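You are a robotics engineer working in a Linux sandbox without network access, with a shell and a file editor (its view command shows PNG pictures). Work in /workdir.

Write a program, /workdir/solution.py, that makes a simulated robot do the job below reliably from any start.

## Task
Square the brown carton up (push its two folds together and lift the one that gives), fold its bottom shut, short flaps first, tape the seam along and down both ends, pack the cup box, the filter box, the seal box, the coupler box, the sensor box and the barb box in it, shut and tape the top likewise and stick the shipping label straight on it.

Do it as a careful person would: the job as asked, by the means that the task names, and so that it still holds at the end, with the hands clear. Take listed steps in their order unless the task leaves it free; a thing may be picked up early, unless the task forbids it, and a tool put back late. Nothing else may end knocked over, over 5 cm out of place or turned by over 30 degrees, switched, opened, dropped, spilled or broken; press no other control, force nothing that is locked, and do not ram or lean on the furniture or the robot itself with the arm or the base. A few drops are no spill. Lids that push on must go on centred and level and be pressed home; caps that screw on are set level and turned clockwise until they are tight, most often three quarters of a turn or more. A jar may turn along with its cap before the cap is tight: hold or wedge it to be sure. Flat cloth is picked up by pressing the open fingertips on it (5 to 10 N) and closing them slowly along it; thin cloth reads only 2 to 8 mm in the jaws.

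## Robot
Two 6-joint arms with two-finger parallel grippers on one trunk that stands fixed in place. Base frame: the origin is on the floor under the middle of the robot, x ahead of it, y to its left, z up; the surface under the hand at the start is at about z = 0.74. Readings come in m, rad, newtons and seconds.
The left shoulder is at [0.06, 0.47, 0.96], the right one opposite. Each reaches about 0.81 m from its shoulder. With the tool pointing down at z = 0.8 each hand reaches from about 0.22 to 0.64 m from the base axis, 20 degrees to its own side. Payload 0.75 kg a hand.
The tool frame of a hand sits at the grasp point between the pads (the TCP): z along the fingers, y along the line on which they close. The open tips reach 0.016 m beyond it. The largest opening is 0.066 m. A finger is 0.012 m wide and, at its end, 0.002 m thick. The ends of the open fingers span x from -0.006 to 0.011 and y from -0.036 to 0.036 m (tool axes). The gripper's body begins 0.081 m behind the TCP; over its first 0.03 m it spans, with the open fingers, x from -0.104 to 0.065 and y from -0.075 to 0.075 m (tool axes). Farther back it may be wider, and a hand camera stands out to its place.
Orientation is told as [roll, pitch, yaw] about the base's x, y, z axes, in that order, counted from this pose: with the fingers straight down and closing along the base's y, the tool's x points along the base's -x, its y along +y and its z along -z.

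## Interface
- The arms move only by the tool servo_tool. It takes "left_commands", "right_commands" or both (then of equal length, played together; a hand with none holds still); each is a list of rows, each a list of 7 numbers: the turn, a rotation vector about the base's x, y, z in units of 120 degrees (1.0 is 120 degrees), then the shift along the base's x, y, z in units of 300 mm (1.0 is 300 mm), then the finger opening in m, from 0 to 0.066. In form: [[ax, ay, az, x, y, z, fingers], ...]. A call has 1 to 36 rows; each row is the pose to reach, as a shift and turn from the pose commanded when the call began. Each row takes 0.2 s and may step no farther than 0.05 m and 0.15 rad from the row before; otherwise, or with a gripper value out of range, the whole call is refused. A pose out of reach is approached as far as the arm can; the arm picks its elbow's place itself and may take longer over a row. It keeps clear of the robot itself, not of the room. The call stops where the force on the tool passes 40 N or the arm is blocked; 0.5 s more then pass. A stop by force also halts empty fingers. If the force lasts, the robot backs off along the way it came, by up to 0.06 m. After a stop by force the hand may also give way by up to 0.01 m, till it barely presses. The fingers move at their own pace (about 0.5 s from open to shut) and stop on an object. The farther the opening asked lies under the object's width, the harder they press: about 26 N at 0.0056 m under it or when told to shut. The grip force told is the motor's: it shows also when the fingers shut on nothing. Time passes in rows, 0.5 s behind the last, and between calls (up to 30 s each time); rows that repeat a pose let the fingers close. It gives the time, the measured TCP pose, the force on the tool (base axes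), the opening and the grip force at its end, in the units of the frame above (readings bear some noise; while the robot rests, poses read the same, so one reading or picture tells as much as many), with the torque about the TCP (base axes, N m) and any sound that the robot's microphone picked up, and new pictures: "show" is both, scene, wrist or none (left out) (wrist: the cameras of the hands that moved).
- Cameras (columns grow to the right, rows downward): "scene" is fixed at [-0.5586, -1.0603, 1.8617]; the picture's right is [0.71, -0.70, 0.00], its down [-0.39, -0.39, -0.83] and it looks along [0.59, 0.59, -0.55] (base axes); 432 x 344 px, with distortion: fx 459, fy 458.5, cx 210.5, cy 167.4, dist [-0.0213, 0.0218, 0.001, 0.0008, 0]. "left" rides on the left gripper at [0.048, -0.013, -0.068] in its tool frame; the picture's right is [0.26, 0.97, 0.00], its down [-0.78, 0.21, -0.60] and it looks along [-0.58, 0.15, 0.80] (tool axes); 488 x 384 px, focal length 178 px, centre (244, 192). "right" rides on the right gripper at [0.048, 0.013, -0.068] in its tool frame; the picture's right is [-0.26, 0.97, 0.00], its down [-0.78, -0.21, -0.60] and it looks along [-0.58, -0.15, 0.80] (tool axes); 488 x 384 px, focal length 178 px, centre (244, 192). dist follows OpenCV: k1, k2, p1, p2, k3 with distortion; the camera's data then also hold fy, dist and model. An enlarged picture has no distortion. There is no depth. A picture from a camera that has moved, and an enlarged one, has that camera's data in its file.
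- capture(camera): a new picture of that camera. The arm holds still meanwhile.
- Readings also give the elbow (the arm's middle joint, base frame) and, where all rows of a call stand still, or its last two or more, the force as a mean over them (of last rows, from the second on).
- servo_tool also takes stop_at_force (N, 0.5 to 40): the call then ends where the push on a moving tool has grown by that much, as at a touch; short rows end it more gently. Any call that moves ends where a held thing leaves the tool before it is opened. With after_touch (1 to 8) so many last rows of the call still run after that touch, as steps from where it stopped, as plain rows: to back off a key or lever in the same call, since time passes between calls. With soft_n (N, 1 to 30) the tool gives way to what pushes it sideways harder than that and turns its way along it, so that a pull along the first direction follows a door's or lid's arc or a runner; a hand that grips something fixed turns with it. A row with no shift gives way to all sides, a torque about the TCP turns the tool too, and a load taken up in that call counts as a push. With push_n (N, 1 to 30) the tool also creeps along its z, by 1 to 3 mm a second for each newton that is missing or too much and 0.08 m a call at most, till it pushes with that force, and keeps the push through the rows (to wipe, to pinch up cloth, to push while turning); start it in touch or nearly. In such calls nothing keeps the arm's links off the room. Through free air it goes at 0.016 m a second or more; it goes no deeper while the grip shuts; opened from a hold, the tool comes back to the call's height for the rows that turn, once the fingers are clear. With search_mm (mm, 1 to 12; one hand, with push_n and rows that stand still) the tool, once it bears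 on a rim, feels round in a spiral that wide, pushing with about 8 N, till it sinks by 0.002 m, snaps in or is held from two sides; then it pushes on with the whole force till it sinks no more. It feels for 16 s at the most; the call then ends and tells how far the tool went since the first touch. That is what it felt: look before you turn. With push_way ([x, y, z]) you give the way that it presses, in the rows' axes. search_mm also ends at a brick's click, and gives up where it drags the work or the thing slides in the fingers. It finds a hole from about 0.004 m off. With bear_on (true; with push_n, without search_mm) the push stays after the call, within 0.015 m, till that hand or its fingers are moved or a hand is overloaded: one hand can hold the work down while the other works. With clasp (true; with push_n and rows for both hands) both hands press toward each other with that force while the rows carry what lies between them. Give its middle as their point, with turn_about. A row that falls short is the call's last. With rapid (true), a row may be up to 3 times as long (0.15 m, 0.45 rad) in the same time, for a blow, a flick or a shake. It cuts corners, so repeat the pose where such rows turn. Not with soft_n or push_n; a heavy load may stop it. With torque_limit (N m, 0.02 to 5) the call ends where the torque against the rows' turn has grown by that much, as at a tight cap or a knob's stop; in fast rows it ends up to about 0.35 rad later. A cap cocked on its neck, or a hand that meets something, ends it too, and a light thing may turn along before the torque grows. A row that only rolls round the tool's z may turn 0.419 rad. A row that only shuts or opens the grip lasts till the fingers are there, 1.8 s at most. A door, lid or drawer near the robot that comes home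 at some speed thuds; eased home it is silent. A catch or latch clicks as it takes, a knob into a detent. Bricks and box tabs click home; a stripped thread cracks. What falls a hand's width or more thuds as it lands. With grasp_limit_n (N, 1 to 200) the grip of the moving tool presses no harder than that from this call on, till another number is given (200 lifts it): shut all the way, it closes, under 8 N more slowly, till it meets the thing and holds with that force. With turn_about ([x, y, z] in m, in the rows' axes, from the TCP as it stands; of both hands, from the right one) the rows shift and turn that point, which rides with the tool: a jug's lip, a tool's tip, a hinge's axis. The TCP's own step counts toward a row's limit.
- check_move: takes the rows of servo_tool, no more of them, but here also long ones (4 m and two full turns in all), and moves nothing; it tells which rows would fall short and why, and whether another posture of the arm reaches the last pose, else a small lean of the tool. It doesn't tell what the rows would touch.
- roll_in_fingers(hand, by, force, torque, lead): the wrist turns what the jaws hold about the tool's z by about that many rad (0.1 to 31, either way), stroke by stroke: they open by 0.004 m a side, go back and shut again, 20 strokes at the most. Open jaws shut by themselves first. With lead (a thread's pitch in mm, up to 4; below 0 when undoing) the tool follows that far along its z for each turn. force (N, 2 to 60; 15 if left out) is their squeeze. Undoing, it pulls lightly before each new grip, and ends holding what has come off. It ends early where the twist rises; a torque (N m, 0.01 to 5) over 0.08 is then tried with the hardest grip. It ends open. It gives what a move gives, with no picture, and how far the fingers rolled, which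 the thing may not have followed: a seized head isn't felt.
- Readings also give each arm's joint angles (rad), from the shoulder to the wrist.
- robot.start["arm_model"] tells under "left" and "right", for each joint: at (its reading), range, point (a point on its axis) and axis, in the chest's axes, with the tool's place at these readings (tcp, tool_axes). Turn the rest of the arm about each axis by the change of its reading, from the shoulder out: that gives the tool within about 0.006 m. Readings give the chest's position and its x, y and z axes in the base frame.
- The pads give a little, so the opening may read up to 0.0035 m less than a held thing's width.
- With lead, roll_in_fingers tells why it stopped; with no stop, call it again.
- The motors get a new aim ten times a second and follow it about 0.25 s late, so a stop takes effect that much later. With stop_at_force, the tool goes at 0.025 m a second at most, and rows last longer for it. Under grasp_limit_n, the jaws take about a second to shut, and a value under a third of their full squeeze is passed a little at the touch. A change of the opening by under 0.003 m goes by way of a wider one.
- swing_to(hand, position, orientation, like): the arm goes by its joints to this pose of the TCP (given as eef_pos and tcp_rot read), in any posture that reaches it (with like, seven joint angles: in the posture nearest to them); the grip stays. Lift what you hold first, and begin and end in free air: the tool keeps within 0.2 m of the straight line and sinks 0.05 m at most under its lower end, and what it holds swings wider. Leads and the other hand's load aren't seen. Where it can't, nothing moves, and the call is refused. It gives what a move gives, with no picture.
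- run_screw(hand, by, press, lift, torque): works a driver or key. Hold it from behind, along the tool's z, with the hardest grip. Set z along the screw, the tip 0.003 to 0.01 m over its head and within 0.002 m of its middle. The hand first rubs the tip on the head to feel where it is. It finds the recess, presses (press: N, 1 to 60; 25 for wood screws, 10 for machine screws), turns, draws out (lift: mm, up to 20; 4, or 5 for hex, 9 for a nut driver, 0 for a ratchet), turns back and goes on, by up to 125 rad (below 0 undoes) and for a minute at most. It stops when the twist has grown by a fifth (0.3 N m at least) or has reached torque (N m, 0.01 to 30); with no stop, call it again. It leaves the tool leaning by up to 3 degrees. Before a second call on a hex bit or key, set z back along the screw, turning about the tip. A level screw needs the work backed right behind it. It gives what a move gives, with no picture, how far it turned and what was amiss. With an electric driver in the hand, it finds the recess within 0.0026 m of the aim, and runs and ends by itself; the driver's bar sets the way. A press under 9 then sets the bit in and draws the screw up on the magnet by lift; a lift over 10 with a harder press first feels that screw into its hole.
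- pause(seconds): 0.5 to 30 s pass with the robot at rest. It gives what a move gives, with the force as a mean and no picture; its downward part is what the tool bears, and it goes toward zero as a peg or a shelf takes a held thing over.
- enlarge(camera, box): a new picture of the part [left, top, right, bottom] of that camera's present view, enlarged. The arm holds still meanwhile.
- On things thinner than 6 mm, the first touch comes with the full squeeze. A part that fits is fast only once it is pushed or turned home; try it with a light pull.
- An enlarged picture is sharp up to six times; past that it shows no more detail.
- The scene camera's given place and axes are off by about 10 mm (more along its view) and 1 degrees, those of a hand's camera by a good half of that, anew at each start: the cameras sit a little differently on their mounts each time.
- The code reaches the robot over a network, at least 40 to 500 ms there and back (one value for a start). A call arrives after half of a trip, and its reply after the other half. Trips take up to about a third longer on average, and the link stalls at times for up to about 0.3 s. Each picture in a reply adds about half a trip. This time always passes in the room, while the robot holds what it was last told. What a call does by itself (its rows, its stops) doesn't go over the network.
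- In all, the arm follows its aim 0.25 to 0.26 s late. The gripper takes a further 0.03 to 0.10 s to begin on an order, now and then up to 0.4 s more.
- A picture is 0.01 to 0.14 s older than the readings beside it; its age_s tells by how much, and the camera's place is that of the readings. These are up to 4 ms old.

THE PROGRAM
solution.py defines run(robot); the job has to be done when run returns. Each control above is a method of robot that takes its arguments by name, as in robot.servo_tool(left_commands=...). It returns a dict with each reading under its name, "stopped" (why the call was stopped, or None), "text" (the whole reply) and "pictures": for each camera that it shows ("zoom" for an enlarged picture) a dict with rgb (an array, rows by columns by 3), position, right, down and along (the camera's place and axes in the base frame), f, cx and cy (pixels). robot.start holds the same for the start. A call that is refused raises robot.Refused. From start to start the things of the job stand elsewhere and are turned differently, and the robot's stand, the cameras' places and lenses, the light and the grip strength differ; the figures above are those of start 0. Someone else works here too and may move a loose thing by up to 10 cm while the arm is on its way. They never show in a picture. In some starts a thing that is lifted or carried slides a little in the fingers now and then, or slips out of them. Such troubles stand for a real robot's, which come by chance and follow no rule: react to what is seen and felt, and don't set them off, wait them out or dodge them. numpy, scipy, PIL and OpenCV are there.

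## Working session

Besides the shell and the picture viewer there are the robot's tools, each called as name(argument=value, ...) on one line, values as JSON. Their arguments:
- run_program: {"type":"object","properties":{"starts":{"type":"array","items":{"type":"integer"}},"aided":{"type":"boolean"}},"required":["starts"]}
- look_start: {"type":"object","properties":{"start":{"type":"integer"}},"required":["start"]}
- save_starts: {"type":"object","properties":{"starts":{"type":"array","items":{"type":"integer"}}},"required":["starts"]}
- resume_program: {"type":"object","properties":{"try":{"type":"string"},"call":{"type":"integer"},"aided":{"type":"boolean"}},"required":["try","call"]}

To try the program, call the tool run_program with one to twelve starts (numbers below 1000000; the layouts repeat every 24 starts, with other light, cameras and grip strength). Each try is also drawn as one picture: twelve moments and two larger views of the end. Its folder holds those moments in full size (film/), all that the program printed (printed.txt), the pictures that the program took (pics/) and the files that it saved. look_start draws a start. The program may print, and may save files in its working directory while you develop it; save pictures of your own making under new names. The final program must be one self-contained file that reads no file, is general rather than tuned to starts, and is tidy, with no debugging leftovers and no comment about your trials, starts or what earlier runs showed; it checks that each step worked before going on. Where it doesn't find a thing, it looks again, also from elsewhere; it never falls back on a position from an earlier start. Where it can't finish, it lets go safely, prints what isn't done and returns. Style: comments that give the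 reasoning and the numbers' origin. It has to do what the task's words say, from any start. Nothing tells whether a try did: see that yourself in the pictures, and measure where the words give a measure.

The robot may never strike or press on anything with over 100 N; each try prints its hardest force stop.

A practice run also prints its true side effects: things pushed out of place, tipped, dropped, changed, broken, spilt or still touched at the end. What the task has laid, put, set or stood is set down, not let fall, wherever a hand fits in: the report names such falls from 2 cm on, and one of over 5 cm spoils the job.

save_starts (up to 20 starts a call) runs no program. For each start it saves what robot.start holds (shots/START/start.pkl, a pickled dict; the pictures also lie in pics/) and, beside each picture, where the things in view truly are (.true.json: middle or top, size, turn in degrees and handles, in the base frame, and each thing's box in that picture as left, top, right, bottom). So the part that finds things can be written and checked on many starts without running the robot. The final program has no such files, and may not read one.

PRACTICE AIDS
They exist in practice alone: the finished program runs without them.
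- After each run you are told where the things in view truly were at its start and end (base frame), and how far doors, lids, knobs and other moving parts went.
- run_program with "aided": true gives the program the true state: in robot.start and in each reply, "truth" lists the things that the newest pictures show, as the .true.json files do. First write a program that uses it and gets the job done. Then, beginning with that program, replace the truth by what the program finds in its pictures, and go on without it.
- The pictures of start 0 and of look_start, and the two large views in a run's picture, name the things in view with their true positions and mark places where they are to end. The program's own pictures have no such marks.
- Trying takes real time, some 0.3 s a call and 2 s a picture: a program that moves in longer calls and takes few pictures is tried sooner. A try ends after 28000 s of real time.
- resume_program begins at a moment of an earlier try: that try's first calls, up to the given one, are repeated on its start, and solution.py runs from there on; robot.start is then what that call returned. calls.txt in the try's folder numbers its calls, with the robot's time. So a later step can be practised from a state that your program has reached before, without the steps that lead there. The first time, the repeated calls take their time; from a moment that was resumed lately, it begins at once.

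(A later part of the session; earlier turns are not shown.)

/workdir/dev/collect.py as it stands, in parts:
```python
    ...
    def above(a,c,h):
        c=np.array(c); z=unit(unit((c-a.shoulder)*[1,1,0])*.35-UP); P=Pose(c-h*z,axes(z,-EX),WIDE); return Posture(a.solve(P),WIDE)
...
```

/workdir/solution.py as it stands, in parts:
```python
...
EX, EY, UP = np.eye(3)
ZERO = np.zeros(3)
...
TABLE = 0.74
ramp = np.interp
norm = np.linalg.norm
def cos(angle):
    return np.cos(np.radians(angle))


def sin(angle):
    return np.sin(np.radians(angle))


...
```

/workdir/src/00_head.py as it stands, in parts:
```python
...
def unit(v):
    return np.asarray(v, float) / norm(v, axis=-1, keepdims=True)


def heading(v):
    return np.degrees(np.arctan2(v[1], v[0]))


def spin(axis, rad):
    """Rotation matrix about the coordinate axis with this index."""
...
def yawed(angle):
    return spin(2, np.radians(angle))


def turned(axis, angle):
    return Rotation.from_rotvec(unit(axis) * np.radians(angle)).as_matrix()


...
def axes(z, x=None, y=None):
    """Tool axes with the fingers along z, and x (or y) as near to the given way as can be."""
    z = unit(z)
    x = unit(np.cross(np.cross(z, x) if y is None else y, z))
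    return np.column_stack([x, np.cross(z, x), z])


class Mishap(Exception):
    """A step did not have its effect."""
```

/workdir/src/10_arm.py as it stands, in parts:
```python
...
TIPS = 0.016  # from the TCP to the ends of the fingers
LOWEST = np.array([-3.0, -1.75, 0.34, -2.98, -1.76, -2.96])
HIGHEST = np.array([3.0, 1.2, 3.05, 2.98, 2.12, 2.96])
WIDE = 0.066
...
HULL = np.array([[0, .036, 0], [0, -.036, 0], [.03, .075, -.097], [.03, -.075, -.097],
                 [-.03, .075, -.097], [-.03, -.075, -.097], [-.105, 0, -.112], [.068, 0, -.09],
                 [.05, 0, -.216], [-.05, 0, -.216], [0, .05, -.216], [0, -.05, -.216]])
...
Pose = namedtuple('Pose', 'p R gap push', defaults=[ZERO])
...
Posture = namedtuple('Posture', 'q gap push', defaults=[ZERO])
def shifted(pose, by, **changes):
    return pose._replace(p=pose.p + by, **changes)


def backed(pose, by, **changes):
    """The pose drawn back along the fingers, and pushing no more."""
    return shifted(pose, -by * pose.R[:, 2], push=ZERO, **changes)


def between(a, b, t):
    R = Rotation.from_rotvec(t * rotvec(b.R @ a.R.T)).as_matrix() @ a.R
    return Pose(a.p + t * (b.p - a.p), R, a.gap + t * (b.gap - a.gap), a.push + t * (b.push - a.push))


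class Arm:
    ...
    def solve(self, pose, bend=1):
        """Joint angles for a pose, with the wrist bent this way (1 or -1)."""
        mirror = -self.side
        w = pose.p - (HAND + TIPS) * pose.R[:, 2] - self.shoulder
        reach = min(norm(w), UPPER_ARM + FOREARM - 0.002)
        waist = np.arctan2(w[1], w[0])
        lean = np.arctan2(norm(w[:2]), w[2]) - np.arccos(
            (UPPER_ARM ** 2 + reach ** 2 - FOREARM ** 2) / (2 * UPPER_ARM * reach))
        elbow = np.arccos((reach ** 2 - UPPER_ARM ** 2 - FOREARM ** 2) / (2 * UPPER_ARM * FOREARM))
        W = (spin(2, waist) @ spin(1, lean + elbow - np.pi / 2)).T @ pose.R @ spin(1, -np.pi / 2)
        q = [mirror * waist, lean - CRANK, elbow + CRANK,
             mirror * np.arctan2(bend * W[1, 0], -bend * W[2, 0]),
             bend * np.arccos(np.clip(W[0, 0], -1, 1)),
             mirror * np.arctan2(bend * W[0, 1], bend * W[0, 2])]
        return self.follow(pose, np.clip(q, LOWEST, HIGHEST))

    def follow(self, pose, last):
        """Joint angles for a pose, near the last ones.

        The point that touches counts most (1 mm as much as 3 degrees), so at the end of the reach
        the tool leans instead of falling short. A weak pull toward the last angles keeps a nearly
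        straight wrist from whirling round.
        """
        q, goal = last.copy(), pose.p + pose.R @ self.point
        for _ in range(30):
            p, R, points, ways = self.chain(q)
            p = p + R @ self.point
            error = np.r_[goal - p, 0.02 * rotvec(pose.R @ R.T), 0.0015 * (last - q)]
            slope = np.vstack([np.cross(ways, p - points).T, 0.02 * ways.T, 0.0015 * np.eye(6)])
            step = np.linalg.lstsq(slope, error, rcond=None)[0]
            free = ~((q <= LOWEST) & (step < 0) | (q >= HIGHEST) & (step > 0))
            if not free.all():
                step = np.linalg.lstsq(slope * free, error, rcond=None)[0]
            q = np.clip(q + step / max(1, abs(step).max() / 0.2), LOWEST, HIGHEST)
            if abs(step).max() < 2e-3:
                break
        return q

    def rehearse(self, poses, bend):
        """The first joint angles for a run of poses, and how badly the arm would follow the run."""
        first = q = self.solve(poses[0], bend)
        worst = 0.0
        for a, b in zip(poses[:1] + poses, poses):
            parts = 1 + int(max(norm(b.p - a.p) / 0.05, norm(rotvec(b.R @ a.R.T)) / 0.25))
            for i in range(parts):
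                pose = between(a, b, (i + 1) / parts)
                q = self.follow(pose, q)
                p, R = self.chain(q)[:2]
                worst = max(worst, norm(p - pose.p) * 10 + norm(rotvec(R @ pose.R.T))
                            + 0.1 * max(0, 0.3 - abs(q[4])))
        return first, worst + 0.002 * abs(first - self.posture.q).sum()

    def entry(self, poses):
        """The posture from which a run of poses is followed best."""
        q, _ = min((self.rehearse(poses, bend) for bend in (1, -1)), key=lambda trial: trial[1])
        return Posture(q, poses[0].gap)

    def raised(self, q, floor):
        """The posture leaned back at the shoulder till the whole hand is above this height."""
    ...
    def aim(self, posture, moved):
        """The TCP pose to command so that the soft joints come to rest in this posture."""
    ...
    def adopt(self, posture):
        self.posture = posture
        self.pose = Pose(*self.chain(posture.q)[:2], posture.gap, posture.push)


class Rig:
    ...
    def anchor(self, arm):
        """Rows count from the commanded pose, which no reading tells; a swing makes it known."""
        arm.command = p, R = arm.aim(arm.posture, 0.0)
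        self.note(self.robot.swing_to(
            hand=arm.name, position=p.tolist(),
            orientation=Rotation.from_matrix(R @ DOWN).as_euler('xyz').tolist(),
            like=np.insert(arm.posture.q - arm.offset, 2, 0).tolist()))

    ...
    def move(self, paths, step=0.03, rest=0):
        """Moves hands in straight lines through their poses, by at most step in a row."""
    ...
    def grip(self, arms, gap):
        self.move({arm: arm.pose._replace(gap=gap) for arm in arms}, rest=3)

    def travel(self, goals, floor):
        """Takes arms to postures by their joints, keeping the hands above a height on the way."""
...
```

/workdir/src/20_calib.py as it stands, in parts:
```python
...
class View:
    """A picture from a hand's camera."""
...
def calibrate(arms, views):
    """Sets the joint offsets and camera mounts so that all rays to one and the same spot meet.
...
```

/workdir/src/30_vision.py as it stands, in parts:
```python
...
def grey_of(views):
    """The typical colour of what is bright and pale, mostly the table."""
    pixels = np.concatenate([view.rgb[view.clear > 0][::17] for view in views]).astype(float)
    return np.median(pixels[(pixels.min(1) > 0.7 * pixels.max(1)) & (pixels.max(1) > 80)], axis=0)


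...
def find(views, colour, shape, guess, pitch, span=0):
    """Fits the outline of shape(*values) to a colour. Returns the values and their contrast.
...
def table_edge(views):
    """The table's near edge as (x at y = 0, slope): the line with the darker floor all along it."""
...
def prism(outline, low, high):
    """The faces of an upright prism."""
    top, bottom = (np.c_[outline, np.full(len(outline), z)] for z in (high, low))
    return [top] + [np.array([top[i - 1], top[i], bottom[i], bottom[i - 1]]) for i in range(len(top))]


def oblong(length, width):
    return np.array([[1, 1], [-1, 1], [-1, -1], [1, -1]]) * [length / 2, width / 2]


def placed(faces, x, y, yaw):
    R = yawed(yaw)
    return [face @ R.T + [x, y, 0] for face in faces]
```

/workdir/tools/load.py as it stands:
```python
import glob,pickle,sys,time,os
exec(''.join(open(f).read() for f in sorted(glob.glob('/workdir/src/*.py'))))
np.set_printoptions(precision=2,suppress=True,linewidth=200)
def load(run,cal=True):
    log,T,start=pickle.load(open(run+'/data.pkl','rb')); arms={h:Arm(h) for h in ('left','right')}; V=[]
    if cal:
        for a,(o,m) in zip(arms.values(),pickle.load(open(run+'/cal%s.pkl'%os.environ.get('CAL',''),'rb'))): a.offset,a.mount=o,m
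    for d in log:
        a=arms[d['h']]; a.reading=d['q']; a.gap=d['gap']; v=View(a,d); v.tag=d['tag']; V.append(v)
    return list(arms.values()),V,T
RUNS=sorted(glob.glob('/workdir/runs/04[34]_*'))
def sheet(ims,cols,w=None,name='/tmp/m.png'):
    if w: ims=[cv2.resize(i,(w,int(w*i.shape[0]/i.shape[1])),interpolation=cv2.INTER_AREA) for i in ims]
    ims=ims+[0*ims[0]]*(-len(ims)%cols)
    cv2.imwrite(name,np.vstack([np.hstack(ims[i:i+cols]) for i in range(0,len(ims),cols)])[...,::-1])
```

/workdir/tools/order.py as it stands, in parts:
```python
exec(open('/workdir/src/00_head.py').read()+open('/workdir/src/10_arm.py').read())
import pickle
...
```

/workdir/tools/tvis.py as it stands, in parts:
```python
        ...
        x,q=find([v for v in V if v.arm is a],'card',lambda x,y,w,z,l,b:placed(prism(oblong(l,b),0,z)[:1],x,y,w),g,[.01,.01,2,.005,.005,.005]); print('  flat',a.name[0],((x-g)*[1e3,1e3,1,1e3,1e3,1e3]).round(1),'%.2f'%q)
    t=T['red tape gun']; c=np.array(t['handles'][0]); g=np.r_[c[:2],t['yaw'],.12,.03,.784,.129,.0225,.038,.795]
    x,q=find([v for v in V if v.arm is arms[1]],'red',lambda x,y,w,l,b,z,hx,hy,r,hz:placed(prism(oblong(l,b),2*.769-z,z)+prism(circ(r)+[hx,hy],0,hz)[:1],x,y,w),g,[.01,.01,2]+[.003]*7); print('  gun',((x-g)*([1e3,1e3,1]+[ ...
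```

View /tmp/m.png

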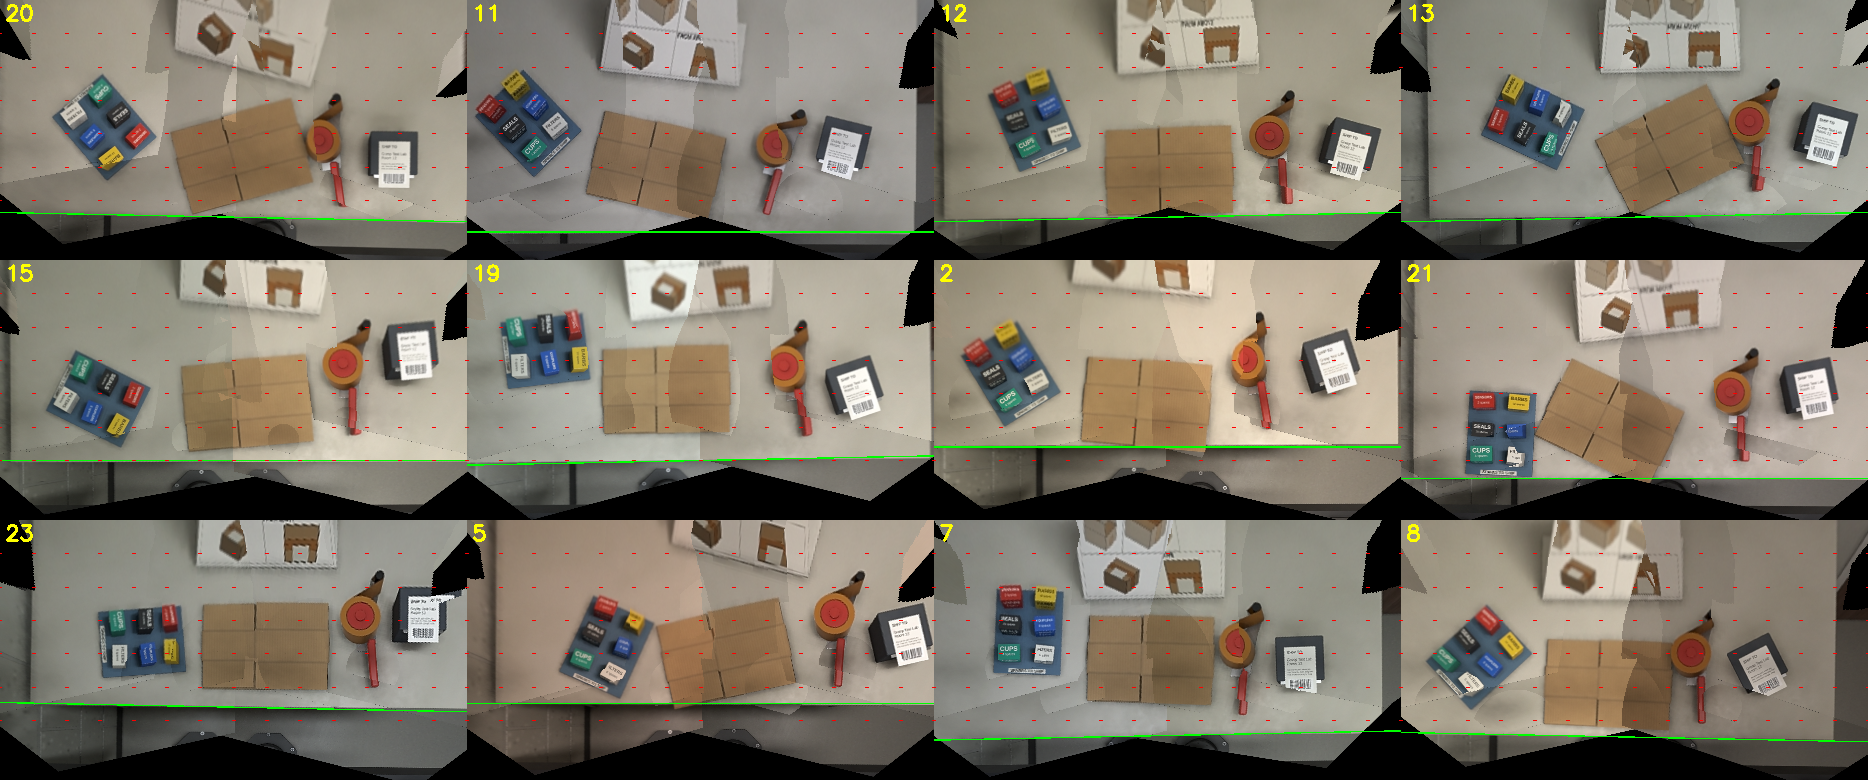

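```bash
cd /workdir
python3 - <<'E'
p='/workdir/src/10_arm.py'; s=open(p).read()
s=s.replace("""LOWEST = np.array([-3.0, -1.75, 0.34, -2.98, -1.76, -2.96])
HIGHEST = np.array([3.0, 1.2, 3.05, 2.98, 2.12, 2.96])""","""LOWEST = np.array([-3.0, -1.75, 0.4, -3.02, -1.79, -3.02])
HIGHEST = np.array([3.0, 1.2, 3.05, 3.02, 2.16, 3.02])""")
s=s.replace("R, a.gap + t * (b.gap - a.gap), a.push","R, b.gap, a.push")
s=s.replace("return self.follow(pose, np.clip(q, LOWEST, HIGHEST))","return self.follow(pose, np.clip((q - self.offset + np.pi) % (2 * np.pi) - np.pi, LOWEST, HIGHEST) + self.offset)")
s=s.replace("""        q, goal = last.copy(), pose.p + pose.R @ self.point
""","""        q, goal = last, pose.p + pose.R @ self.point
        lowest, highest = LOWEST + self.offset, HIGHEST + self.offset
""")
s=s.replace("(q <= LOWEST) & (step < 0) | (q >= HIGHEST)","(q <= lowest) & (step < 0) | (q >= highest)").replace("/ 0.2), LOWEST, HIGHEST)","/ 0.2), lowest, highest)")
s=s.replace("""                for i in range(parts):
                    posture = Posture(*(a + (b - a) * (i + 1) / parts for a, b in zip(last, goal)))
                    rows[arm].append((*arm.aim(posture, (goal.q - last.q) / parts), posture.gap))""","""                for i in range(parts):
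                    posture = Posture(*(a + (b - a) * (i + 1) / parts for a, b in zip(last, goal)))
                    rows[arm].append((*arm.aim(posture, (goal.q - last.q) / parts), goal.gap))""")
s=s.rstrip('\n')+'''

    def approach(self, paths, floor):
        """Travels to the first pose of each path, in the posture that suits the whole path."""
        self.travel({arm: arm.entry(path) for arm, path in paths.items()}, floor)
        for arm, path in paths.items():
            arm.pose = path[0]

    def look(self, arms):
        return [View(arm, self.robot.capture(camera=arm.name)['pictures'][arm.name]) for arm in arms]


'''
open(p,'w').write(s)
E
cat > src/40_things.py <<'E'
# ---------------------------------------------------------------- the things of the job

# The carton: half its length and width between the walls' middles, half the card's thickness,
# and a flap's length. The short flaps hinge a little below the rim, to lie under the long ones.
HALF_LENGTH, HALF_WIDTH, SKIN, FLAP, SHORT_DROP = 0.1115, 0.0815, 0.002, 0.08, 0.0055
END = HALF_LENGTH + SKIN
UPRIGHT = TABLE + 0.096          # height of the rim when it stands on its shut bottom
UPSIDE_DOWN = UPRIGHT + 0.0805   # and when it stands on its open top flaps

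BOX = np.array([0.056, 0.04, 0.035])
BOARD = TABLE + 0.008
LABEL_LENGTH, LABEL_WIDTH, FEEDER = 0.114, 0.076, TABLE + 0.075

# The tape gun, from the middle of its roller: x toward the nose, y toward the blade's side,
# z up as it lies. It is held by the front of its handle, near its centre of gravity.
ROLLER, GUN_LEVEL, GUN_WEIGHT = 0.012, TABLE + 0.029, 3.45
GUN_GRIP, GUN_MIDDLE, GUN_ROLL = np.array([[-.183, .034, -.01], [-.125, .045, 0], [-.107, .058, 0]])
GUN_IN_HAND = np.diag([1.0, -1.0, -1.0])
RING = np.c_[cos(np.arange(0, 360, 20)), sin(np.arange(0, 360, 20))]
GUN_RED = (prism(oblong(0.13, 0.021) + [-0.2325, 0.034], -0.013, 0.013)
           + prism(0.037 * RING + GUN_ROLL[:2], 0, 0.0235)[:1])
GUN_HULL = np.array([[x, y, z] for x, y in ((.012, -.012), (.012, .03), (-.107, .115), (-.3, .034))
                     for z in (-.029, .029)])


class Stand:
    """Where the carton stands.

    s runs along the seam toward the left arm, n across it away from the robot, z up from the rim.
    A flap's angle is 0 when it stands straight up and 90 when it is shut.
    """

    def __init__(self, x, y, azimuth, rim):
        self.spot, self.rim = np.array([x, y, azimuth]), rim
        self.s = yawed(azimuth)[:, 0]
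        self.n = np.cross(self.s, UP)

    def way(self, s, n, z=0.0):
        return s * self.s + n * self.n + z * UP

    def at(self, s, n, z=0.0):
        return np.r_[self.spot[:2], self.rim] + self.way(s, n, z)

    def local(self, point):
        return (point - self.at(0, 0)) @ np.column_stack([self.s, self.n, UP])

    def toward(self, spot, t):
        return Stand(*(self.spot + t * (spot - self.spot)), self.rim)

    def leaning(self, to_s, to_n, x):
        """Tool axes that point down with the wrist leaning by these angles along s and n."""
        return axes(-self.way(sin(to_s) / cos(to_s), sin(to_n) / cos(to_n), 1), x)

    def on_short(self, end, angle, out, off=0.0, n=0.0):
        """A point this far out from the crease of a short flap, and off its outer side."""
        return self.at(end * (HALF_LENGTH - out * sin(angle) + off * cos(angle)), n,
                       out * cos(angle) + off * sin(angle) - SHORT_DROP)

    def on_long(self, side, angle, out, off=0.0, s=0.0):
        return self.at(s, side * (HALF_WIDTH - out * sin(angle) + off * cos(angle)),
                       out * cos(angle) + off * sin(angle))

    def faces(self, short, long):
        faces = placed(prism(oblong(2 * END, 2 * (HALF_WIDTH + SKIN)), TABLE, self.rim), *self.spot)
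        corners = ((0, 1), (0, -1), (FLAP, -1), (FLAP, 1))
        for k in (1, -1):
            faces.append(np.array([self.on_short(k, short, out, 0, i * (HALF_WIDTH - SKIN)) for out, i in corners]))
            faces.append(np.array([self.on_long(k, long, out, 0, i * HALF_LENGTH) for out, i in corners]))
        return faces


def sleeve(x, y, azimuth, shear):
    """The carton lying on its front wall, whose middle is given; the end walls rise by shear."""
    lying = Stand(x, y, azimuth, TABLE + SKIN)
    rise = 2 * HALF_WIDTH * lying.way(-cos(shear), 0, sin(shear))
    folds = [lying.at(END, 0), lying.at(END, 0) + rise, lying.at(-END, 0) + rise, lying.at(-END, 0)]
    half = (UPSIDE_DOWN + FLAP - TABLE) / 2 * lying.n
    return [np.array([a + half, a - half, b - half, b + half]) for a, b in zip(folds, folds[1:] + folds)]


def small_box(x, y, yaw, size=BOX, foot=BOARD):
    return placed(prism(oblong(*size[:2]), foot, foot + size[2]), x, y, yaw)


def lying_gun(x, y, yaw):
    """The gun's red parts; x and y are those of the place where it is gripped."""
    return placed([face + [-GUN_GRIP[0], -GUN_GRIP[1], GUN_LEVEL] for face in GUN_RED], x, y, yaw)


def flat_label(x, y, yaw, height=FEEDER):
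    return placed(prism(oblong(LABEL_LENGTH, LABEL_WIDTH), 0, height)[:1], x, y, yaw)


E
cat > src/50_job.py <<'E'
# ---------------------------------------------------------------- the job

# Where the fingertips go to look at a thing: back toward the robot, out to the arm's own side,
# and up, as shares of the distance. The later ones serve when the thing is not found.
VANTAGES = np.array([[-.25, .7, .75], [-.15, .35, 1.05], [.1, .9, .85]])
ABOVE = np.array([[-.3, 0, 1], [-.5, .3, 1.7], [-.1, -.2, 1.6]])
PARKED = Posture(np.array([.1, -.45, 1.9, 0, 1.5, .1]), WIDE)
CREASE = 2.7  # N at the fingertips that fold a flap


def one_finger(point, R, gap, side, push=ZERO):
    """The pose that puts the fingertip which lies toward side on the point."""
    return Pose(point - R[:, 1] * np.sign(R[:, 1] @ side) * (gap / 2 + 0.001), R, gap, push)


class Job(Rig):
    """The steps of the job. Each begins by looking, so that it can be run again after a mishap."""

    def __init__(self, robot):
        super().__init__(robot)
        self.edge = self.gun = self.gun_home = self.label = self.carton = None
        self.shear, self.flaps = 2.0, np.zeros(2)
        self.boxes = {}
        self.ceiling = FEEDER  # top of the highest thing that the hands have to pass over

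    def both(self, pose_of, values):
        return {arm: [pose_of(arm.side, value) for value in values] for arm in self.arms}

    def reach(self, paths):
        self.approach(paths, self.ceiling + 0.025)

    def park(self, arms):
        self.travel({arm: PARKED for arm in arms}, self.ceiling + 0.025)

    # ------------------------------------------------------------ looking

    def view(self, arms, target, vantage):
        goals = {}
        for arm in arms:
            away = vantage * [1, arm.side, 1]
            R = axes(-away, -EX) @ spin(1, 0.1)  # keeps the thing off the picture's upper edge
            goals[arm] = Posture(arm.solve(Pose(target + away, R, WIDE)), WIDE)
            goals[arm] = goals[arm]._replace(q=arm.raised(goals[arm].q, self.ceiling + 0.025))
        self.travel(goals, self.ceiling + 0.025)
        return self.look(arms)

    def seek(self, name, arms, target, vantages, colour, shape, guess, pitch, span, enough=0.6):
        """Finds a thing near where it was last, or else farther off and from more places."""
        views = []
        for vantage in vantages:
            views = views[-2:] + self.view(arms, target, vantage)
            for reach in (0, np.array(span)):
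                values, quality = find(views, colour, shape, guess, pitch, reach)
                if quality > enough:
                    return values
        raise Mishap('the %s is not to be seen as it should be' % name)

    def see_sleeve(self):
        middle = self.carton.at(-HALF_WIDTH * cos(self.shear), 0, HALF_WIDTH * sin(self.shear))
        *spot, self.shear = self.seek(
            'carton', self.arms, middle, 0.33 * VANTAGES, 'card', sleeve, [*self.carton.spot, self.shear],
            [.03, .03, 10, 25], [.12, .15, 20, 75], 0.75)
        self.carton = Stand(*spot, TABLE)

    def see_carton(self, shut=False):
        rim = self.carton.rim
        if shut:
            shape, flaps = lambda *spot: Stand(*spot, rim).faces(90, 90), []
        else:
            shape, flaps = lambda *v: Stand(*v[:3], rim).faces(*v[3:]), self.flaps
        count = 3 + len(flaps)
        values = self.seek('carton', self.arms, self.carton.at(0, 0, -0.03), 0.32 * VANTAGES, 'card', shape,
                           [*self.carton.spot, *flaps], [.025, .025, 10, 15, 15][:count],
                           [.125, .125, 40, 0, 0][:count], 0.75)
        self.carton, self.flaps = Stand(*values[:3], rim), values[3:]

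    def see_gun(self):
        self.gun = self.seek('tape gun', [self.right], np.r_[self.gun[:2], GUN_LEVEL], 0.24 * ABOVE, 'red',
                             lying_gun, self.gun, [.02, .02, 12], [.14, .14, 48])

    def see_label(self):
        self.label = self.seek('label', [self.right], np.r_[self.label[:2], FEEDER], 0.15 * ABOVE, 'white',
                               flat_label, self.label, [.02, .02, 15], [.12, .12, 30], 0.45)

    def see_box(self, name):
        self.boxes[name] = self.seek(
            name + ' box', [self.left], np.r_[self.boxes[name][:2], BOARD], 0.19 * ABOVE, BOXES[name],
            small_box, self.boxes[name], [.015, .015, 30], [.12, .12, 60], 0.4)

    def survey(self):
        """Calibrates the arms and finds everything on the table."""
        for arm in self.arms:
            self.anchor(arm)
        views = []
        for q in CALIBRATION:
            self.travel({arm: Posture(q + arm.offset, WIDE) for arm in self.arms}, 0.9)
            views += self.look(self.arms)
        doubt = calibrate(self.arms, views)
        for arm in self.arms:
            arm.adopt(Posture(CALIBRATION[-1] + arm.offset, WIDE))
            arm.grey = grey_of([view for view in views if view.arm is arm])
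        if doubt > 0.003:
            raise Mishap('the cameras saw too little to calibrate the arms')
        self.chart(views[:2] + views[-2:])

    def chart(self, views):
        """Searches the whole of the table that the arms reach, in views from high above."""
        left, right = views[::2], views[1::2]
        self.edge = table_edge(views[:2])
        spot, _ = find(views, 'card', lambda *v: sleeve(*v, 2), [.45, .1, 90], [.05, .05, 15], [.15, .25, 30])
        self.carton = Stand(*spot, TABLE)
        self.gun, _ = find(right, 'red', lying_gun, [.45, -.3, 0], [.025, .025, 20], [.175, .225, 20])
        self.label, _ = find(right, 'white', flat_label, [.48, -.47, 0], [.025, .025, 20], [.175, .2, 20])
        for name, colour in BOXES.items():
            spot, _ = find(left, colour, small_box, [.5, .4, 0], [.02, .02, 45], [.26, .28, 0])
            self.boxes[name], _ = find(left, colour, small_box, spot, [.01, .01, 30], [0, 0, 90])

    # ------------------------------------------------------------ choosing places

    def inside_edge(self, margin):
        return self.edge[0] + 0.03 * self.edge[1] + margin

    def room(self, points):
        """How far these points keep from the gun and from the board under the boxes, in plan."""
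        gun = np.array([GUN_ROLL, ZERO, GUN_GRIP, [-.235, .034, 0], [-.29, .034, 0]]) - GUN_GRIP
        discs = [(c, r) for c, r in zip(placed([gun], *self.gun)[0], [.057, .02, 0, 0, 0])]
        discs += [(spot, 0.06) for spot in self.boxes.values()]
        return min(norm(np.array(points)[:, :2] - c[:2], axis=1).min() - r for c, r in discs)

    def squaring_spot(self):
        """A place for the flat carton with room for a hand at each fold, and near the robot."""
        def merit(spot):
            flat, far = Stand(*spot, TABLE), -END - 2 * HALF_WIDTH
            points = [flat.at(s, n) for s in (END, far) for n in np.linspace(-.13, .13, 7)]
            points += [flat.at(s, n) for s in (END + .025, far - .055) for n in (-.03, .03)]
            return (min(self.room(points), 0.02) - 0.1 * abs(spot[0] - 0.4) - 0.05 * abs(spot[1] - 0.12)
                    - 0.0005 * abs(spot[2] - 90))

        nearest = max(0.36, self.inside_edge(0.09))
        return np.array(max(itertools.product(nearest + np.arange(0, .07, .02), np.arange(-.04, .25, .01),
                                              (82, 90, 98)), key=merit))

    def taping_spot(self):
        """The seam has to lie square to the right arm for the gun to reach down both ends."""
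        x = max(0.39, self.inside_edge(0.11))
        shoulder = self.right.shoulder
        y = max(shoulder[1] + np.sqrt(0.575 ** 2 - (x - shoulder[0]) ** 2), self.gun[1] + 0.245)
        return np.array([x, y, 90 + heading([x, y] - shoulder[:2])])

    def packing_spot(self):
        """As near to the left arm as leaves its hand room between the spread flaps and the boxes."""
        x = max(0.37, self.inside_edge(0.065))
        y = min(spot[1] - 0.155 - np.sqrt(max(0, 0.11 ** 2 - max(0, spot[0] - x - HALF_WIDTH) ** 2))
                for spot in self.boxes.values())
        shoulder = self.left.shoulder
        return np.array([x, np.clip(y, shoulder[1] - np.sqrt(0.6 ** 2 - (x - shoulder[0]) ** 2), 0.1), 90])

    # ------------------------------------------------------------ squaring up

    def slide_flat(self, spot):
        """Slides the flat carton along the table under two fingertips."""
        def pressing(side, t, height=0.0, force=6):
            flat = self.carton.toward(spot, t)
            point = flat.at(0.06, 0, 0.008) if side > 0 else flat.at(-0.09, 0, 0.012)
            return Pose(point + height * UP, flat.leaning(25 * side, -15, -flat.n), 0, -force * UP)

        self.reach(self.both(lambda side, t: pressing(side, t, 0.05, 0), (0, 1)))
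        self.move(self.both(lambda side, v: pressing(side, 0, *v), ((0, 0), (0, 6))), 0.012)
        self.move(self.both(pressing, np.linspace(0, 1, 5)), 0.008, rest=2)
        self.move(self.both(lambda side, v: pressing(side, 1, *v), ((0, 0), (0.06, 0))), 0.015)

    def square_up(self):
        self.see_sleeve()
        spot = self.squaring_spot()
        for _ in range(2):
            if self.shear < 10 and (abs(self.carton.spot - spot) > [.015, .01, 4]).any():
                self.slide_flat(spot)
                self.carton = Stand(*spot, TABLE)
                self.see_sleeve()
        if self.shear < 72:
            self.open_sleeve(np.clip(self.carton.spot[1] - spot[1] + 0.12, 0, 0.12))
            self.see_sleeve()
        if not 72 <= self.shear < 108:
            raise Mishap('the carton is not square')

    def open_sleeve(self, slide):
        """Pushes the two folds together and lifts the right one along its arc.

        The left fingers stand on the table as a stop, and later slide the carton toward the right
        arm. The card springs back by half, so the fold is taken well past square.
        """
        flat, first = self.carton, max(2.0, self.shear if self.shear > 10 else 0)

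        def folds(angle):
            left = flat.at(0.11 - slide * ramp(angle, [max(40, first), 90], [0, 1]), 0)
            return left, left + flat.way(-0.22 - 0.16 * cos(angle), 0, 0.16 * sin(angle))

        def hand(side, angle, share=1.0):
            left, right = folds(angle)
            push = share * side * ramp(angle, [15, 30, 40, 90], [10, 8, 3, 2]) * unit(right - left)
            if side > 0:
                R = flat.leaning(ramp(angle, [30, 100], [20, 52]), 0, -flat.n)
                return Pose(left + flat.way(0.003, 0, ramp(angle, [30, 40, 90], [.001, .005, .008])), R, 0.002,
                            push - share * ramp(angle, [30, 40], [5, 0]) * UP)
            R = flat.leaning(-ramp(angle, [10, 80], [15, 45]), 0, -flat.s)
            below = flat.way(-ramp(angle, [112, 150], [0, .008]), 0,
                             -ramp(angle, [2, 10, 90, 112, 150], [.002, 0, .008, .008, 0]))
            return Pose(right + 0.006 * R[:, 0] + below, R, 0.04, push)

        def beside(side, out, up, force=0.0):
            return shifted(hand(side, first), flat.way(side * out, 0, up), push=-force * UP)

        angles = [first] + [a for a in (6, 10, 15, 20, 30, 35, 40, 50, 60, 70, 80, 90, 100, 112) if a > first]
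        arcs = self.both(hand, angles)
        self.reach({arm: [beside(arm.side, 0.012, 0.07)] + arcs[arm] for arm in self.arms})
        self.move(self.both(lambda side, up: beside(side, 0.012, up), (0.004,)), 0.012)
        if first == 2:
            self.feel_table(self.both(lambda side, force: beside(side, 0.012, 0, force), (4,)))
            self.move(self.both(lambda side, up: beside(side, 0.012, up), (0.006, 0.001)), 0.004)
        self.move(self.both(lambda side, force: beside(side, 0, 0, force * (side > 0)), (0, 5)), 0.005, rest=2)
        self.move(self.both(hand, angles[:1]), rest=4)
        self.ceiling = TABLE + 2 * (HALF_WIDTH + SKIN)
        self.move(arcs, 0.008)
        self.move({self.left: [shifted(self.left.pose, flat.way(*by), push=ZERO)
                               for by in ((.04, 0, .03), (.25, 0, .15))]}, 0.02)
        self.move({self.right: [hand(-1, angle) for angle in (120, 130, 140, 150, 155)]}, 0.008, rest=3)
        back = [shifted(hand(-1, angle, 0), flat.way(-0.01, 0, ramp(angle, [100, 150], [.028, 0])))
                for angle in range(150, 85, -10)]
        self.move({self.right: back + [shifted(back[-1], flat.way(-0.04, 0, 0.03))]}, 0.012)
        self.carton, self.shear = Stand(*flat.at(-slide, 0)[:2], flat.spot[2], TABLE), 84.0

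    def feel_table(self, paths):
        """Presses the fingertips on the table: the cameras leave an arm's height a few mm off."""
        self.move(paths, 0.004, rest=2)
        for arm in paths:
            p, R = arm.now()[:2]
            lowest = p[2] - 0.006 * abs(R[2, 0]) - arm.gap / 2 * abs(R[2, 1])
            arm.shoulder[2] += np.clip(TABLE - lowest, -0.006, 0.006)
            arm.adopt(arm.posture)

    # ------------------------------------------------------------ carrying the carton

    def carry(self, hold, shares, force):
        """Clasps the end walls, lifts the carton a little, and takes it through hold(side, share)."""
        def clasp(side, share, lift=0.0, out=0.0, squeeze=force):
            pose, s = hold(side, share)
            return shifted(pose, lift * UP + side * out * s, push=-side * squeeze * s)

        way = self.both(lambda side, share: clasp(side, share, 0.012), shares)
        self.reach({arm: [clasp(arm.side, 0, 0.07, 0.03, 0)] + way[arm] for arm in self.arms})
        self.move(self.both(lambda side, out: clasp(side, 0, 0, out, 0), (0.018,)), 0.02)
        self.move(self.both(lambda side, squeeze: clasp(side, 0, 0, 0, squeeze), (0, force)), 0.005, rest=2)
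        if norm(self.left.now().p - self.right.now().p) < 2 * END - 0.012:
            raise Mishap('the carton is not between the hands')
        self.move(way, 0.009)
        self.move(self.both(lambda side, v: clasp(side, 1, 0, *v), ((0, force), (0.003, 0))), 0.004, rest=2)
        self.move(self.both(lambda side, v: clasp(side, 1, *v, 0), ((0.005, 0.025), (0.07, 0.04))), 0.012)

    def stand_up(self):
        """Rolls the lying carton away from the robot onto its top flaps."""
        self.see_sleeve()
        lying, slant = self.carton, cos(self.shear) / sin(self.shear)
        start = Stand(*lying.at(-HALF_WIDTH * slant, 0)[:2], lying.spot[2], TABLE)
        spot = np.array([max(0.39, self.inside_edge(0.11)), max(0.0, self.gun[1] + 0.31), 90])

        def hold(side, share):
            now, roll = start.toward(spot, share), 90 * share
            M = turned(now.s, roll)
            middle = now.at(0, 0, 0.083 * cos(roll) + 0.128 * sin(roll))
            R = M @ now.leaning(side * (70 + 19.9 * share), 0, -UP)
            return Pose(middle + M @ now.way(side * END - 0.035 * slant, -0.005, 0.035), R, 0.055), now.s

        self.carry(hold, np.linspace(0, 1, 7), 5)
        self.carton, self.ceiling = Stand(*spot, UPSIDE_DOWN), UPSIDE_DOWN + FLAP

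    def pinch(self, stand, end, angle, gap):
        """The fingers astride a short flap, from above and leaning a little toward the robot."""
        along = stand.way(-end * sin(angle), 0, cos(angle))
        return Pose(stand.on_short(end, angle, 0.05), axes(sin(15) * stand.n - cos(15) * along, -stand.n), gap)

    def pinch_short_flaps(self, paths):
        self.reach({arm: [backed(path[0], 0.06, gap=0.05)] + path for arm, path in paths.items()})
        self.move({arm: path[0]._replace(gap=0.05) for arm, path in paths.items()}, 0.02)
        self.move({arm: path[0] for arm, path in paths.items()}, rest=3)

    def release_flaps(self):
        self.grip(self.arms, 0.04)
        self.move({arm: backed(arm.pose, 0.06) for arm in self.arms}, 0.02)

    def bring_to_gun(self):
        """Lifts the open carton by its short flaps to the taping place, and leaves them upright."""
        self.see_carton()
        start, spot, short = self.carton, self.taping_spot(), self.flaps[0]
        if (abs(start.spot - spot) < [.02, .02, 6]).all():
            return

        def hold(side, v):
            share, angle, lift = v
            return shifted(self.pinch(start.toward(spot, share), side, angle, 0), lift * UP)

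        way = [(0, angle, 0) for angle in np.linspace(short, 0, 4)]
        way += [(share, 0, 0.012) for share in np.linspace(0, 1, 9)]
        way += [(1, 0, 0), (1, -0.5 * short, 0), (1, 0, 0)]
        self.pinch_short_flaps(self.both(hold, way))
        self.ceiling = start.rim + FLAP
        self.move(self.both(hold, way), 0.008)
        self.release_flaps()
        self.carton, self.flaps[0] = Stand(*spot, start.rim), 0

    def turn_back(self):
        """Brings the taped carton's ends round to face the arms, the only way that both can roll it."""
        self.see_carton(shut=True)
        start, spot = self.carton, self.packing_spot()
        spot[:2] = max(spot[0], self.inside_edge(0.1)), max(spot[1], self.gun[1] + 0.3)

        def hold(side, share):
            now = start.toward(spot, share)
            R = now.leaning(20 * side, -25 * (side < 0), side * now.s)
            return Pose(now.at(side * (END + 0.005), 0, -0.028), R, 0.03), now.s

        self.carry(hold, np.linspace(0, 1, 9), 4)
        self.carton = Stand(*spot, UPSIDE_DOWN)

    def turn_over(self):
        self.see_carton(shut=True)
        start, spot = Stand(*self.carton.spot, TABLE), self.packing_spot()
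        before = 0.11  # height of the grip, which lies near the centre of gravity
        after = UPSIDE_DOWN + SKIN - TABLE - before

        def hold(side, share):
            now, roll = start.toward(spot, share), 180 * share
            height = 0.083 * sin(roll) + max(before * cos(roll), -after * cos(roll))
            tilt = ramp(share, [0, 1], [20, -30])  # keeps the wrists above the things on the table
            R = turned(now.s, roll) @ axes(now.way(-side * cos(tilt), 0, -sin(tilt)), UP)
            return Pose(now.at(side * END, 0, height + 0.04 * sin(roll)), R, 0.06), now.s

        self.carry(hold, np.linspace(0, 1, 13), 6)
        self.carton, self.flaps, self.ceiling = Stand(*spot, UPRIGHT), np.zeros(2), UPRIGHT + FLAP

    # ------------------------------------------------------------ folding and taping

    def fold_short_flaps(self):
        """Pushes both short flaps down against each other; the right fingers then hold both."""
        c = self.carton

        def pushing(side, angle, off=0.0, force=CREASE):
            push = -force * c.way(side * cos(angle), 0, sin(angle))
            if side > 0:
                return Pose(c.on_short(1, angle, 0.055, off + 0.006, 0.02), c.leaning(42, 0, -UP), 0.05, push)
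            R = c.leaning(ramp(angle, [0, 80], [0, -25]), ramp(angle, [20, 80], [-30, -21]), -c.n)
            return one_finger(c.on_short(-1, angle, 0.06, off + 0.003, 0.02), R, 0.06, -c.s, push)

        first = min(self.flaps[0], 0)
        arcs = self.both(pushing, (15, 30, 45, 60, 75, 88))
        self.reach({arm: [shifted(pushing(arm.side, first, 0.015, 0), 0.05 * UP)] + arcs[arm] for arm in self.arms})
        self.move(self.both(lambda side, off: pushing(side, first, off, 0), (0.015, 0)), 0.012)
        self.move(arcs, 0.006)
        R = self.right.pose.R
        self.move({self.right: [one_finger(c.at(0.045, 0.02, 0.018), R, 0.06, c.s, -CREASE * UP),
                                one_finger(c.at(0.05, 0.02), R, 0.06, c.s, -CREASE * UP)]}, 0.006)
        self.move({self.left: [shifted(self.left.pose, c.way(*by), push=ZERO) for by in ((.02, 0, .03), (.12, 0, .06))],
                   self.right: self.right.pose._replace(push=-4 * UP)}, 0.02)

    def fold_long_flaps(self):
        """Folds the long flaps over the short ones and leaves the left fingers pressing on both.

        A crease is stiffer than the carton is heavy, so a lone push would only shove the carton.
        The left hand bends the far flap in a pinch, till it keeps the short ones down, and holds
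        against the right hand's push on the near flap.
        """
        c, left, right, first = self.carton, self.left, self.right, self.flaps[1]

        def pinching(angle, gap=0.0, push=ZERO):
            along = c.way(0, -sin(angle), cos(angle))
            R = axes(-cos(25) * c.s - sin(25) * along, -along)
            return Pose(c.on_long(1, angle, 0.048, 0, 0.08), R, gap, push)

        def near(angle, off=0.0, force=1.35 * CREASE):
            return Pose(c.on_long(-1, angle, 0.06, 0.006 + off, 0.02),
                        c.leaning(0, ramp(angle, [-45, 0], [-70, -40]), -UP), 0.02,
                        force * c.way(0, cos(angle), -sin(angle)))

        def far(angle, off=0.0):
            return Pose(c.on_long(1, angle, 0.05, 0.006 + off, 0.08),
                        c.leaning(40, ramp(angle, [30, 90], [25, 8]), c.s), 0.01, -ramp(angle, [30, 90], [0, 5]) * UP)

        self.move({left: [backed(pinching(first, 0.04), 0.07), pinching(first, 0.04)]}, 0.018)
        self.grip([left], 0)
        self.move({left: [pinching(angle) for angle in np.linspace(first, 40, 8)]}, 0.006)
        self.move({right: [backed(right.pose, 0.04)]
                   + [shifted(right.pose, c.way(0, n, 0.13), push=ZERO) for n in (-.07, -.2)]}, 0.015)
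        self.move({left: [pinching(50), pinching(60)],
                   right: [shifted(near(first, 0.04, 0), 0.06 * UP), near(first, 0.03, 0), near(first, 0, 0)]}, 0.012)
        arc = [near(angle) for angle in np.linspace(first + 15, 90, 8)]
        self.move({right: arc, left: [pinching(60, 0, -pose.push * [1, 1, 0]) for pose in arc]}, 0.006)
        self.move({left: [pinching(angle) for angle in (50, 40, 30)]}, 0.008)
        self.grip([left], 0.04)
        self.move({left: [backed(left.pose, 0.07), shifted(far(30, 0.03), c.way(0.06, 0, 0.03)),
                          far(30, 0.03), far(30)]}, 0.015)
        self.move({left: [far(angle) for angle in range(40, 91, 10)]}, 0.006)
        # The far finger stays put while the other one crosses the seam and comes down beyond it.
        spot, R = c.at(0.08, 0.034, SKIN), left.pose.R
        self.move({left: [one_finger(spot, R, gap, c.n, -5 * UP) for gap in np.linspace(0.01, WIDE, 12)]})
        self.move({left: one_finger(spot, c.leaning(40, 0, c.s), WIDE, c.n, -12 * UP)}, 0.005)
        self.move({right: [shifted(right.pose, c.way(*by), push=ZERO)
                           for by in ((0, -.03, .05), (-.1, -.05, .12))]}, 0.015)
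        self.ceiling = c.rim + 0.01
        if abs(c.local(left.now().p)[2] - SKIN) > 0.012:
            raise Mishap('the flaps are not down')

    def take_gun(self):
        right = self.right
        self.see_gun()
        if self.gun_home is None:
            self.gun_home = self.gun
        grasp = Pose(np.r_[self.gun[:2], GUN_LEVEL + GUN_GRIP[2]], yawed(self.gun[2]) @ GUN_IN_HAND, 0.05)
        self.reach({right: [backed(grasp, 0.08), grasp]})
        self.move({right: grasp}, 0.015, rest=1)
        self.grip([right], 0)
        if not 0.012 < right.gap < 0.03:
            raise Mishap('the tape gun is not in the hand')
        self.hold_gun(0, 0, 2)
        self.move({right: shifted(right.pose, 0.12 * UP)}, 0.015)

    def hold_gun(self, forward, deeper, droop):
        """Tells the right arm where the gun sits in its fingers."""
        right = self.right
        self.gun_axes = GUN_IN_HAND @ spin(1, np.radians(droop))
        right.point = self.gun_axes @ -GUN_GRIP + [forward, 0, deeper]
        right.load = GUN_WEIGHT, right.point + self.gun_axes @ GUN_MIDDLE
        right.hull = np.vstack([HULL, right.point + GUN_HULL @ self.gun_axes.T])

    def put_gun_back(self):
        right = self.right
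        G = yawed(self.gun_home[2])
        R = G @ self.gun_axes.T
        roller = np.r_[self.gun_home[:2], GUN_LEVEL] - G @ (GUN_GRIP * [1, 1, 0])
        down = Pose(roller - R @ right.point, R, 0)
        self.reach({right: [shifted(down, 0.1 * UP), down]})
        self.move({right: down}, 0.012, rest=1)
        right.point, right.load, right.hull = ZERO, (0.0, ZERO), HULL
        self.move({right: down}, rest=1)
        self.grip([right], 0.05)
        self.move({right: backed(right.pose, 0.08)}, 0.02)

    def run_tape(self):
        """Rolls the tape up the right end, along the seam and down the left end, and cuts it.

        The tape takes under about 4 N. On the ends the gun leans away from the wall, which shortens
        the lever that pries it from the fingers.
        """
        c, left, right = self.carton, self.left, self.right
        wall, top, leg, force = END + ROLLER, SKIN + ROLLER, -0.052, 6.0

        def roller(s, z, lean, push=ZERO):
            x, y = -c.way(sin(lean), 0, cos(lean)), c.way(-cos(lean), 0, sin(lean))
            R = np.column_stack([x, y, np.cross(x, y)]) @ self.gun_axes.T
            return Pose(c.at(s, 0, z) - R @ right.point, R, 0, push)

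        def felt():
            p, R = right.now()[:2]
            return c.local(p + R @ right.point)

        self.reach({right: [roller(-wall - 0.03, 0.04, -30), roller(-wall, leg, -30), roller(0, top, -20),
                            roller(wall, top, 55), roller(wall, leg, 55)]})
        self.move({right: roller(-wall - 0.015, leg, -30)}, 0.015)
        self.heard = ''
        self.move({right: [roller(-wall, leg, -30), roller(-wall, leg, -30, force * c.s)]}, 0.005, rest=3)
        start = felt()[0]
        self.move({right: roller(start, -0.002, -30, force * c.s)}, 0.004)
        self.move({right: [roller(start, -0.002, -30), roller(start, 0.022, -30), roller(-0.107, 0.022, -25),
                           roller(-0.107, top, -25), roller(-0.107, top, -25, -force * UP)]}, 0.004, rest=3)
        top = felt()[2]
        self.move({right: roller(0, top, -20, -force * UP)}, 0.005)
        if 'rip' not in self.heard:
            raise Mishap('no tape came off the roll')
        # Half the seam holds the flaps now; the left hand makes way and steadies the carton.
        aside = Pose(c.at(0.02, 0.066, SKIN), c.leaning(25, 35, c.s), 0)
        self.move({left: [shifted(left.pose, ZERO, push=ZERO), shifted(left.pose, 0.04 * UP, push=ZERO),
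                          shifted(aside, c.way(0.06, 0.02, 0.04)), shifted(aside, 0.02 * UP), aside,
                          aside._replace(push=-12 * UP)]}, 0.01, rest=2)
        self.move({right: [roller(0.06, top, 15, -force * UP), roller(0.107, top, 50, -force * UP)]}, 0.005)
        self.move({right: [roller(0.107, top, 50)]
                   + [roller(END + 0.014 * sin(a), top - 0.014 + 0.014 * cos(a), 55) for a in range(0, 91, 15)]
                   + [roller(wall, -0.01, 55), roller(wall, -0.01, 55, -force * c.s)]}, 0.005, rest=3)
        wall = felt()[0]
        self.move({right: roller(wall, leg, 55, -force * c.s)}, 0.004)
        # Tipping the gun up brings its blade, 0.0266 m from the roller's axis, against the tape.
        self.heard = ''
        self.move({right: [roller(wall + max(0, 0.0266 * cos(lean + 23) - ROLLER), leg, lean,
                                  -ramp(lean, [30, 50], [3, force]) * c.s) for lean in range(50, 29, -5)]}, 0.004)
        self.move({right: [roller(wall + 0.005, leg, 30), roller(wall + 0.025, leg, 30),
                           roller(wall + 0.03, 0.05, 24)]}, 0.006)
        self.move({right: roller(-0.1, 0.07, -20)}, 0.02)
        self.move({left: [backed(left.pose, 0), backed(left.pose, 0.06)]}, 0.012)

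    def shut_and_tape(self):
        self.see_carton()
        self.fold_short_flaps()
        self.fold_long_flaps()
        c = self.carton
        self.carton = Stand(*self.seek(
            'carton', [self.right], c.at(-0.02, 0), 0.27 * VANTAGES, 'card',
            lambda *spot: Stand(*spot, c.rim).faces(90, 90), c.spot, [.01, .01, 4], [.04, .04, 12], 0.7), c.rim)
        self.take_gun()
        self.run_tape()
        self.put_gun_back()

    # ------------------------------------------------------------ packing

    def spread_flaps(self):
        """Bends all four flaps outward: the hand is as wide as the opening."""
        self.see_carton()
        c = self.carton
        arcs = self.both(lambda side, angle: self.pinch(c, side, angle, 0.008),
                         [*np.linspace(self.flaps[0], -75, 6), -60, -45, -38])
        self.pinch_short_flaps(arcs)
        self.move(arcs, 0.007)
        self.release_flaps()

        def pushing(side, angle, off=0.0, force=4.0):
            return Pose(c.on_long(side, angle, 0.058, -0.005 - off, 0.005 * side),
                        c.leaning(35 * side, 0, side * c.s), 0.002, force * c.way(0, side * cos(angle), sin(angle)))

        arcs = self.both(pushing, (-15, -30, -45, -60, -75, -85))
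        self.reach({arm: [shifted(pushing(arm.side, 0, 0.02, 0), 0.06 * UP)] + arcs[arm] for arm in self.arms})
        self.move(self.both(lambda side, off: pushing(side, 0, off, 0), (0.02, 0)), 0.015)
        self.move(arcs, 0.006, rest=2)
        self.move(self.both(lambda side, angle: pushing(side, angle, 0.01, 0), (-60, -45, -20)), 0.01)
        self.move({arm: shifted(arm.pose, 0.07 * UP) for arm in self.arms})
        self.flaps = np.array([-33.0, -42.0])
        self.see_carton()
        if self.flaps.max() > -18:
            raise Mishap('the flaps do not stay spread')
        self.ceiling = UPRIGHT + FLAP * cos(self.flaps.max())
        self.park([self.right])

    def pack(self, name):
        left, c = self.left, self.carton
        row, file = divmod(list(BOXES).index(name), 2)
        s, n = -0.052 + 0.062 * row, 0.029 - 0.058 * file
        self.see_box(name)
        x, y, yaw = self.boxes[name]
        point, long_way = np.array([x, y, BOARD + 0.019]), yawed(yaw)[:, 0]
        # Near the carton the hand leans away from the flaps and turns its narrower side to them.
        away = (point - c.at(0.155, np.clip(c.local(point)[1], -HALF_WIDTH, HALF_WIDTH))) * [1, 1, 0]
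        z = -UP - ramp(norm(away), [.07, .12], [.27, 0]) * unit(away)
        facing = -away if norm(away) < 0.14 else c.s - EX
        grasp = Pose(point, axes(z, long_way * np.sign(long_way @ facing)), 0.062)
        self.reach({left: [backed(grasp, 0.1), grasp]})
        self.move({left: grasp}, 0.02, rest=1)
        self.grip([left], 0.033)
        if not 0.036 < left.gap < 0.046:
            raise Mishap('the %s box is not in the hand' % name)
        self.move({left: backed(left.pose, 0.12)}, 0.02)
        left.hull = np.vstack([HULL, [[.028, 0, .025], [-.028, 0, .025]]])
        place = Pose(c.at(s, n, TABLE + 0.03 - UPRIGHT), c.leaning(-170 * s, -250 * n, c.s), 0.033)
        self.reach({left: [backed(place, 0.18), place]})
        self.move({left: place}, 0.018, rest=1)
        self.grip([left], 0.048)
        left.hull = HULL
        self.move({left: backed(left.pose, 0.17)})

    # ------------------------------------------------------------ the label

    def stick_label(self):
        pass

    def steps(self):
        return [('look over the table', self.survey), ('square the carton up', self.square_up),
                ('stand it bottom up', self.stand_up), ('bring it to the gun', self.bring_to_gun),
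                ('shut and tape the bottom', self.shut_and_tape), ('bring it between the arms', self.turn_back),
                ('turn it over', self.turn_over), ('spread the top flaps', self.spread_flaps),
                *[('pack the %s box' % name, lambda name=name: self.pack(name)) for name in BOXES],
                ('bring it to the gun again', self.bring_to_gun), ('shut and tape the top', self.shut_and_tape),
                ('stick the label on', self.stick_label)]


E
python3 - <<'E'
import pickle,numpy as np,cv2
exec(open('/workdir/tools/load.py').read())
ims=[]
for s in (3,4,22,15):
    p=pickle.load(open('/workdir/shots/%d/start.pkl'%s,'rb'))['pictures']['scene']; im=cv2.resize(cv2.convertScaleAbs(p['rgb'],alpha=2),None,fx=1.1,fy=1.1)
    A=np.c_[p['right'],p['down'],p['along']]
    def pr(P): y=(np.array(P)-p['position'])@A; return ((y[:,:2]/y[:,2:]*p['f']+[p['cx'],p['cy']])*1.1).astype(np.int32)
    cv2.polylines(im,[pr([[.16,.6,.833],[.16,-.6,.833],[-.2,-.6,.833],[-.2,.6,.833]])],True,(0,255,0)); cv2.polylines(im,[pr([[-.1,0,.833],[-.1,0,1.3]])],True,(255,0,0)); ims.append(im)
sheet(ims,4)
E
```

```text
(no output)
```

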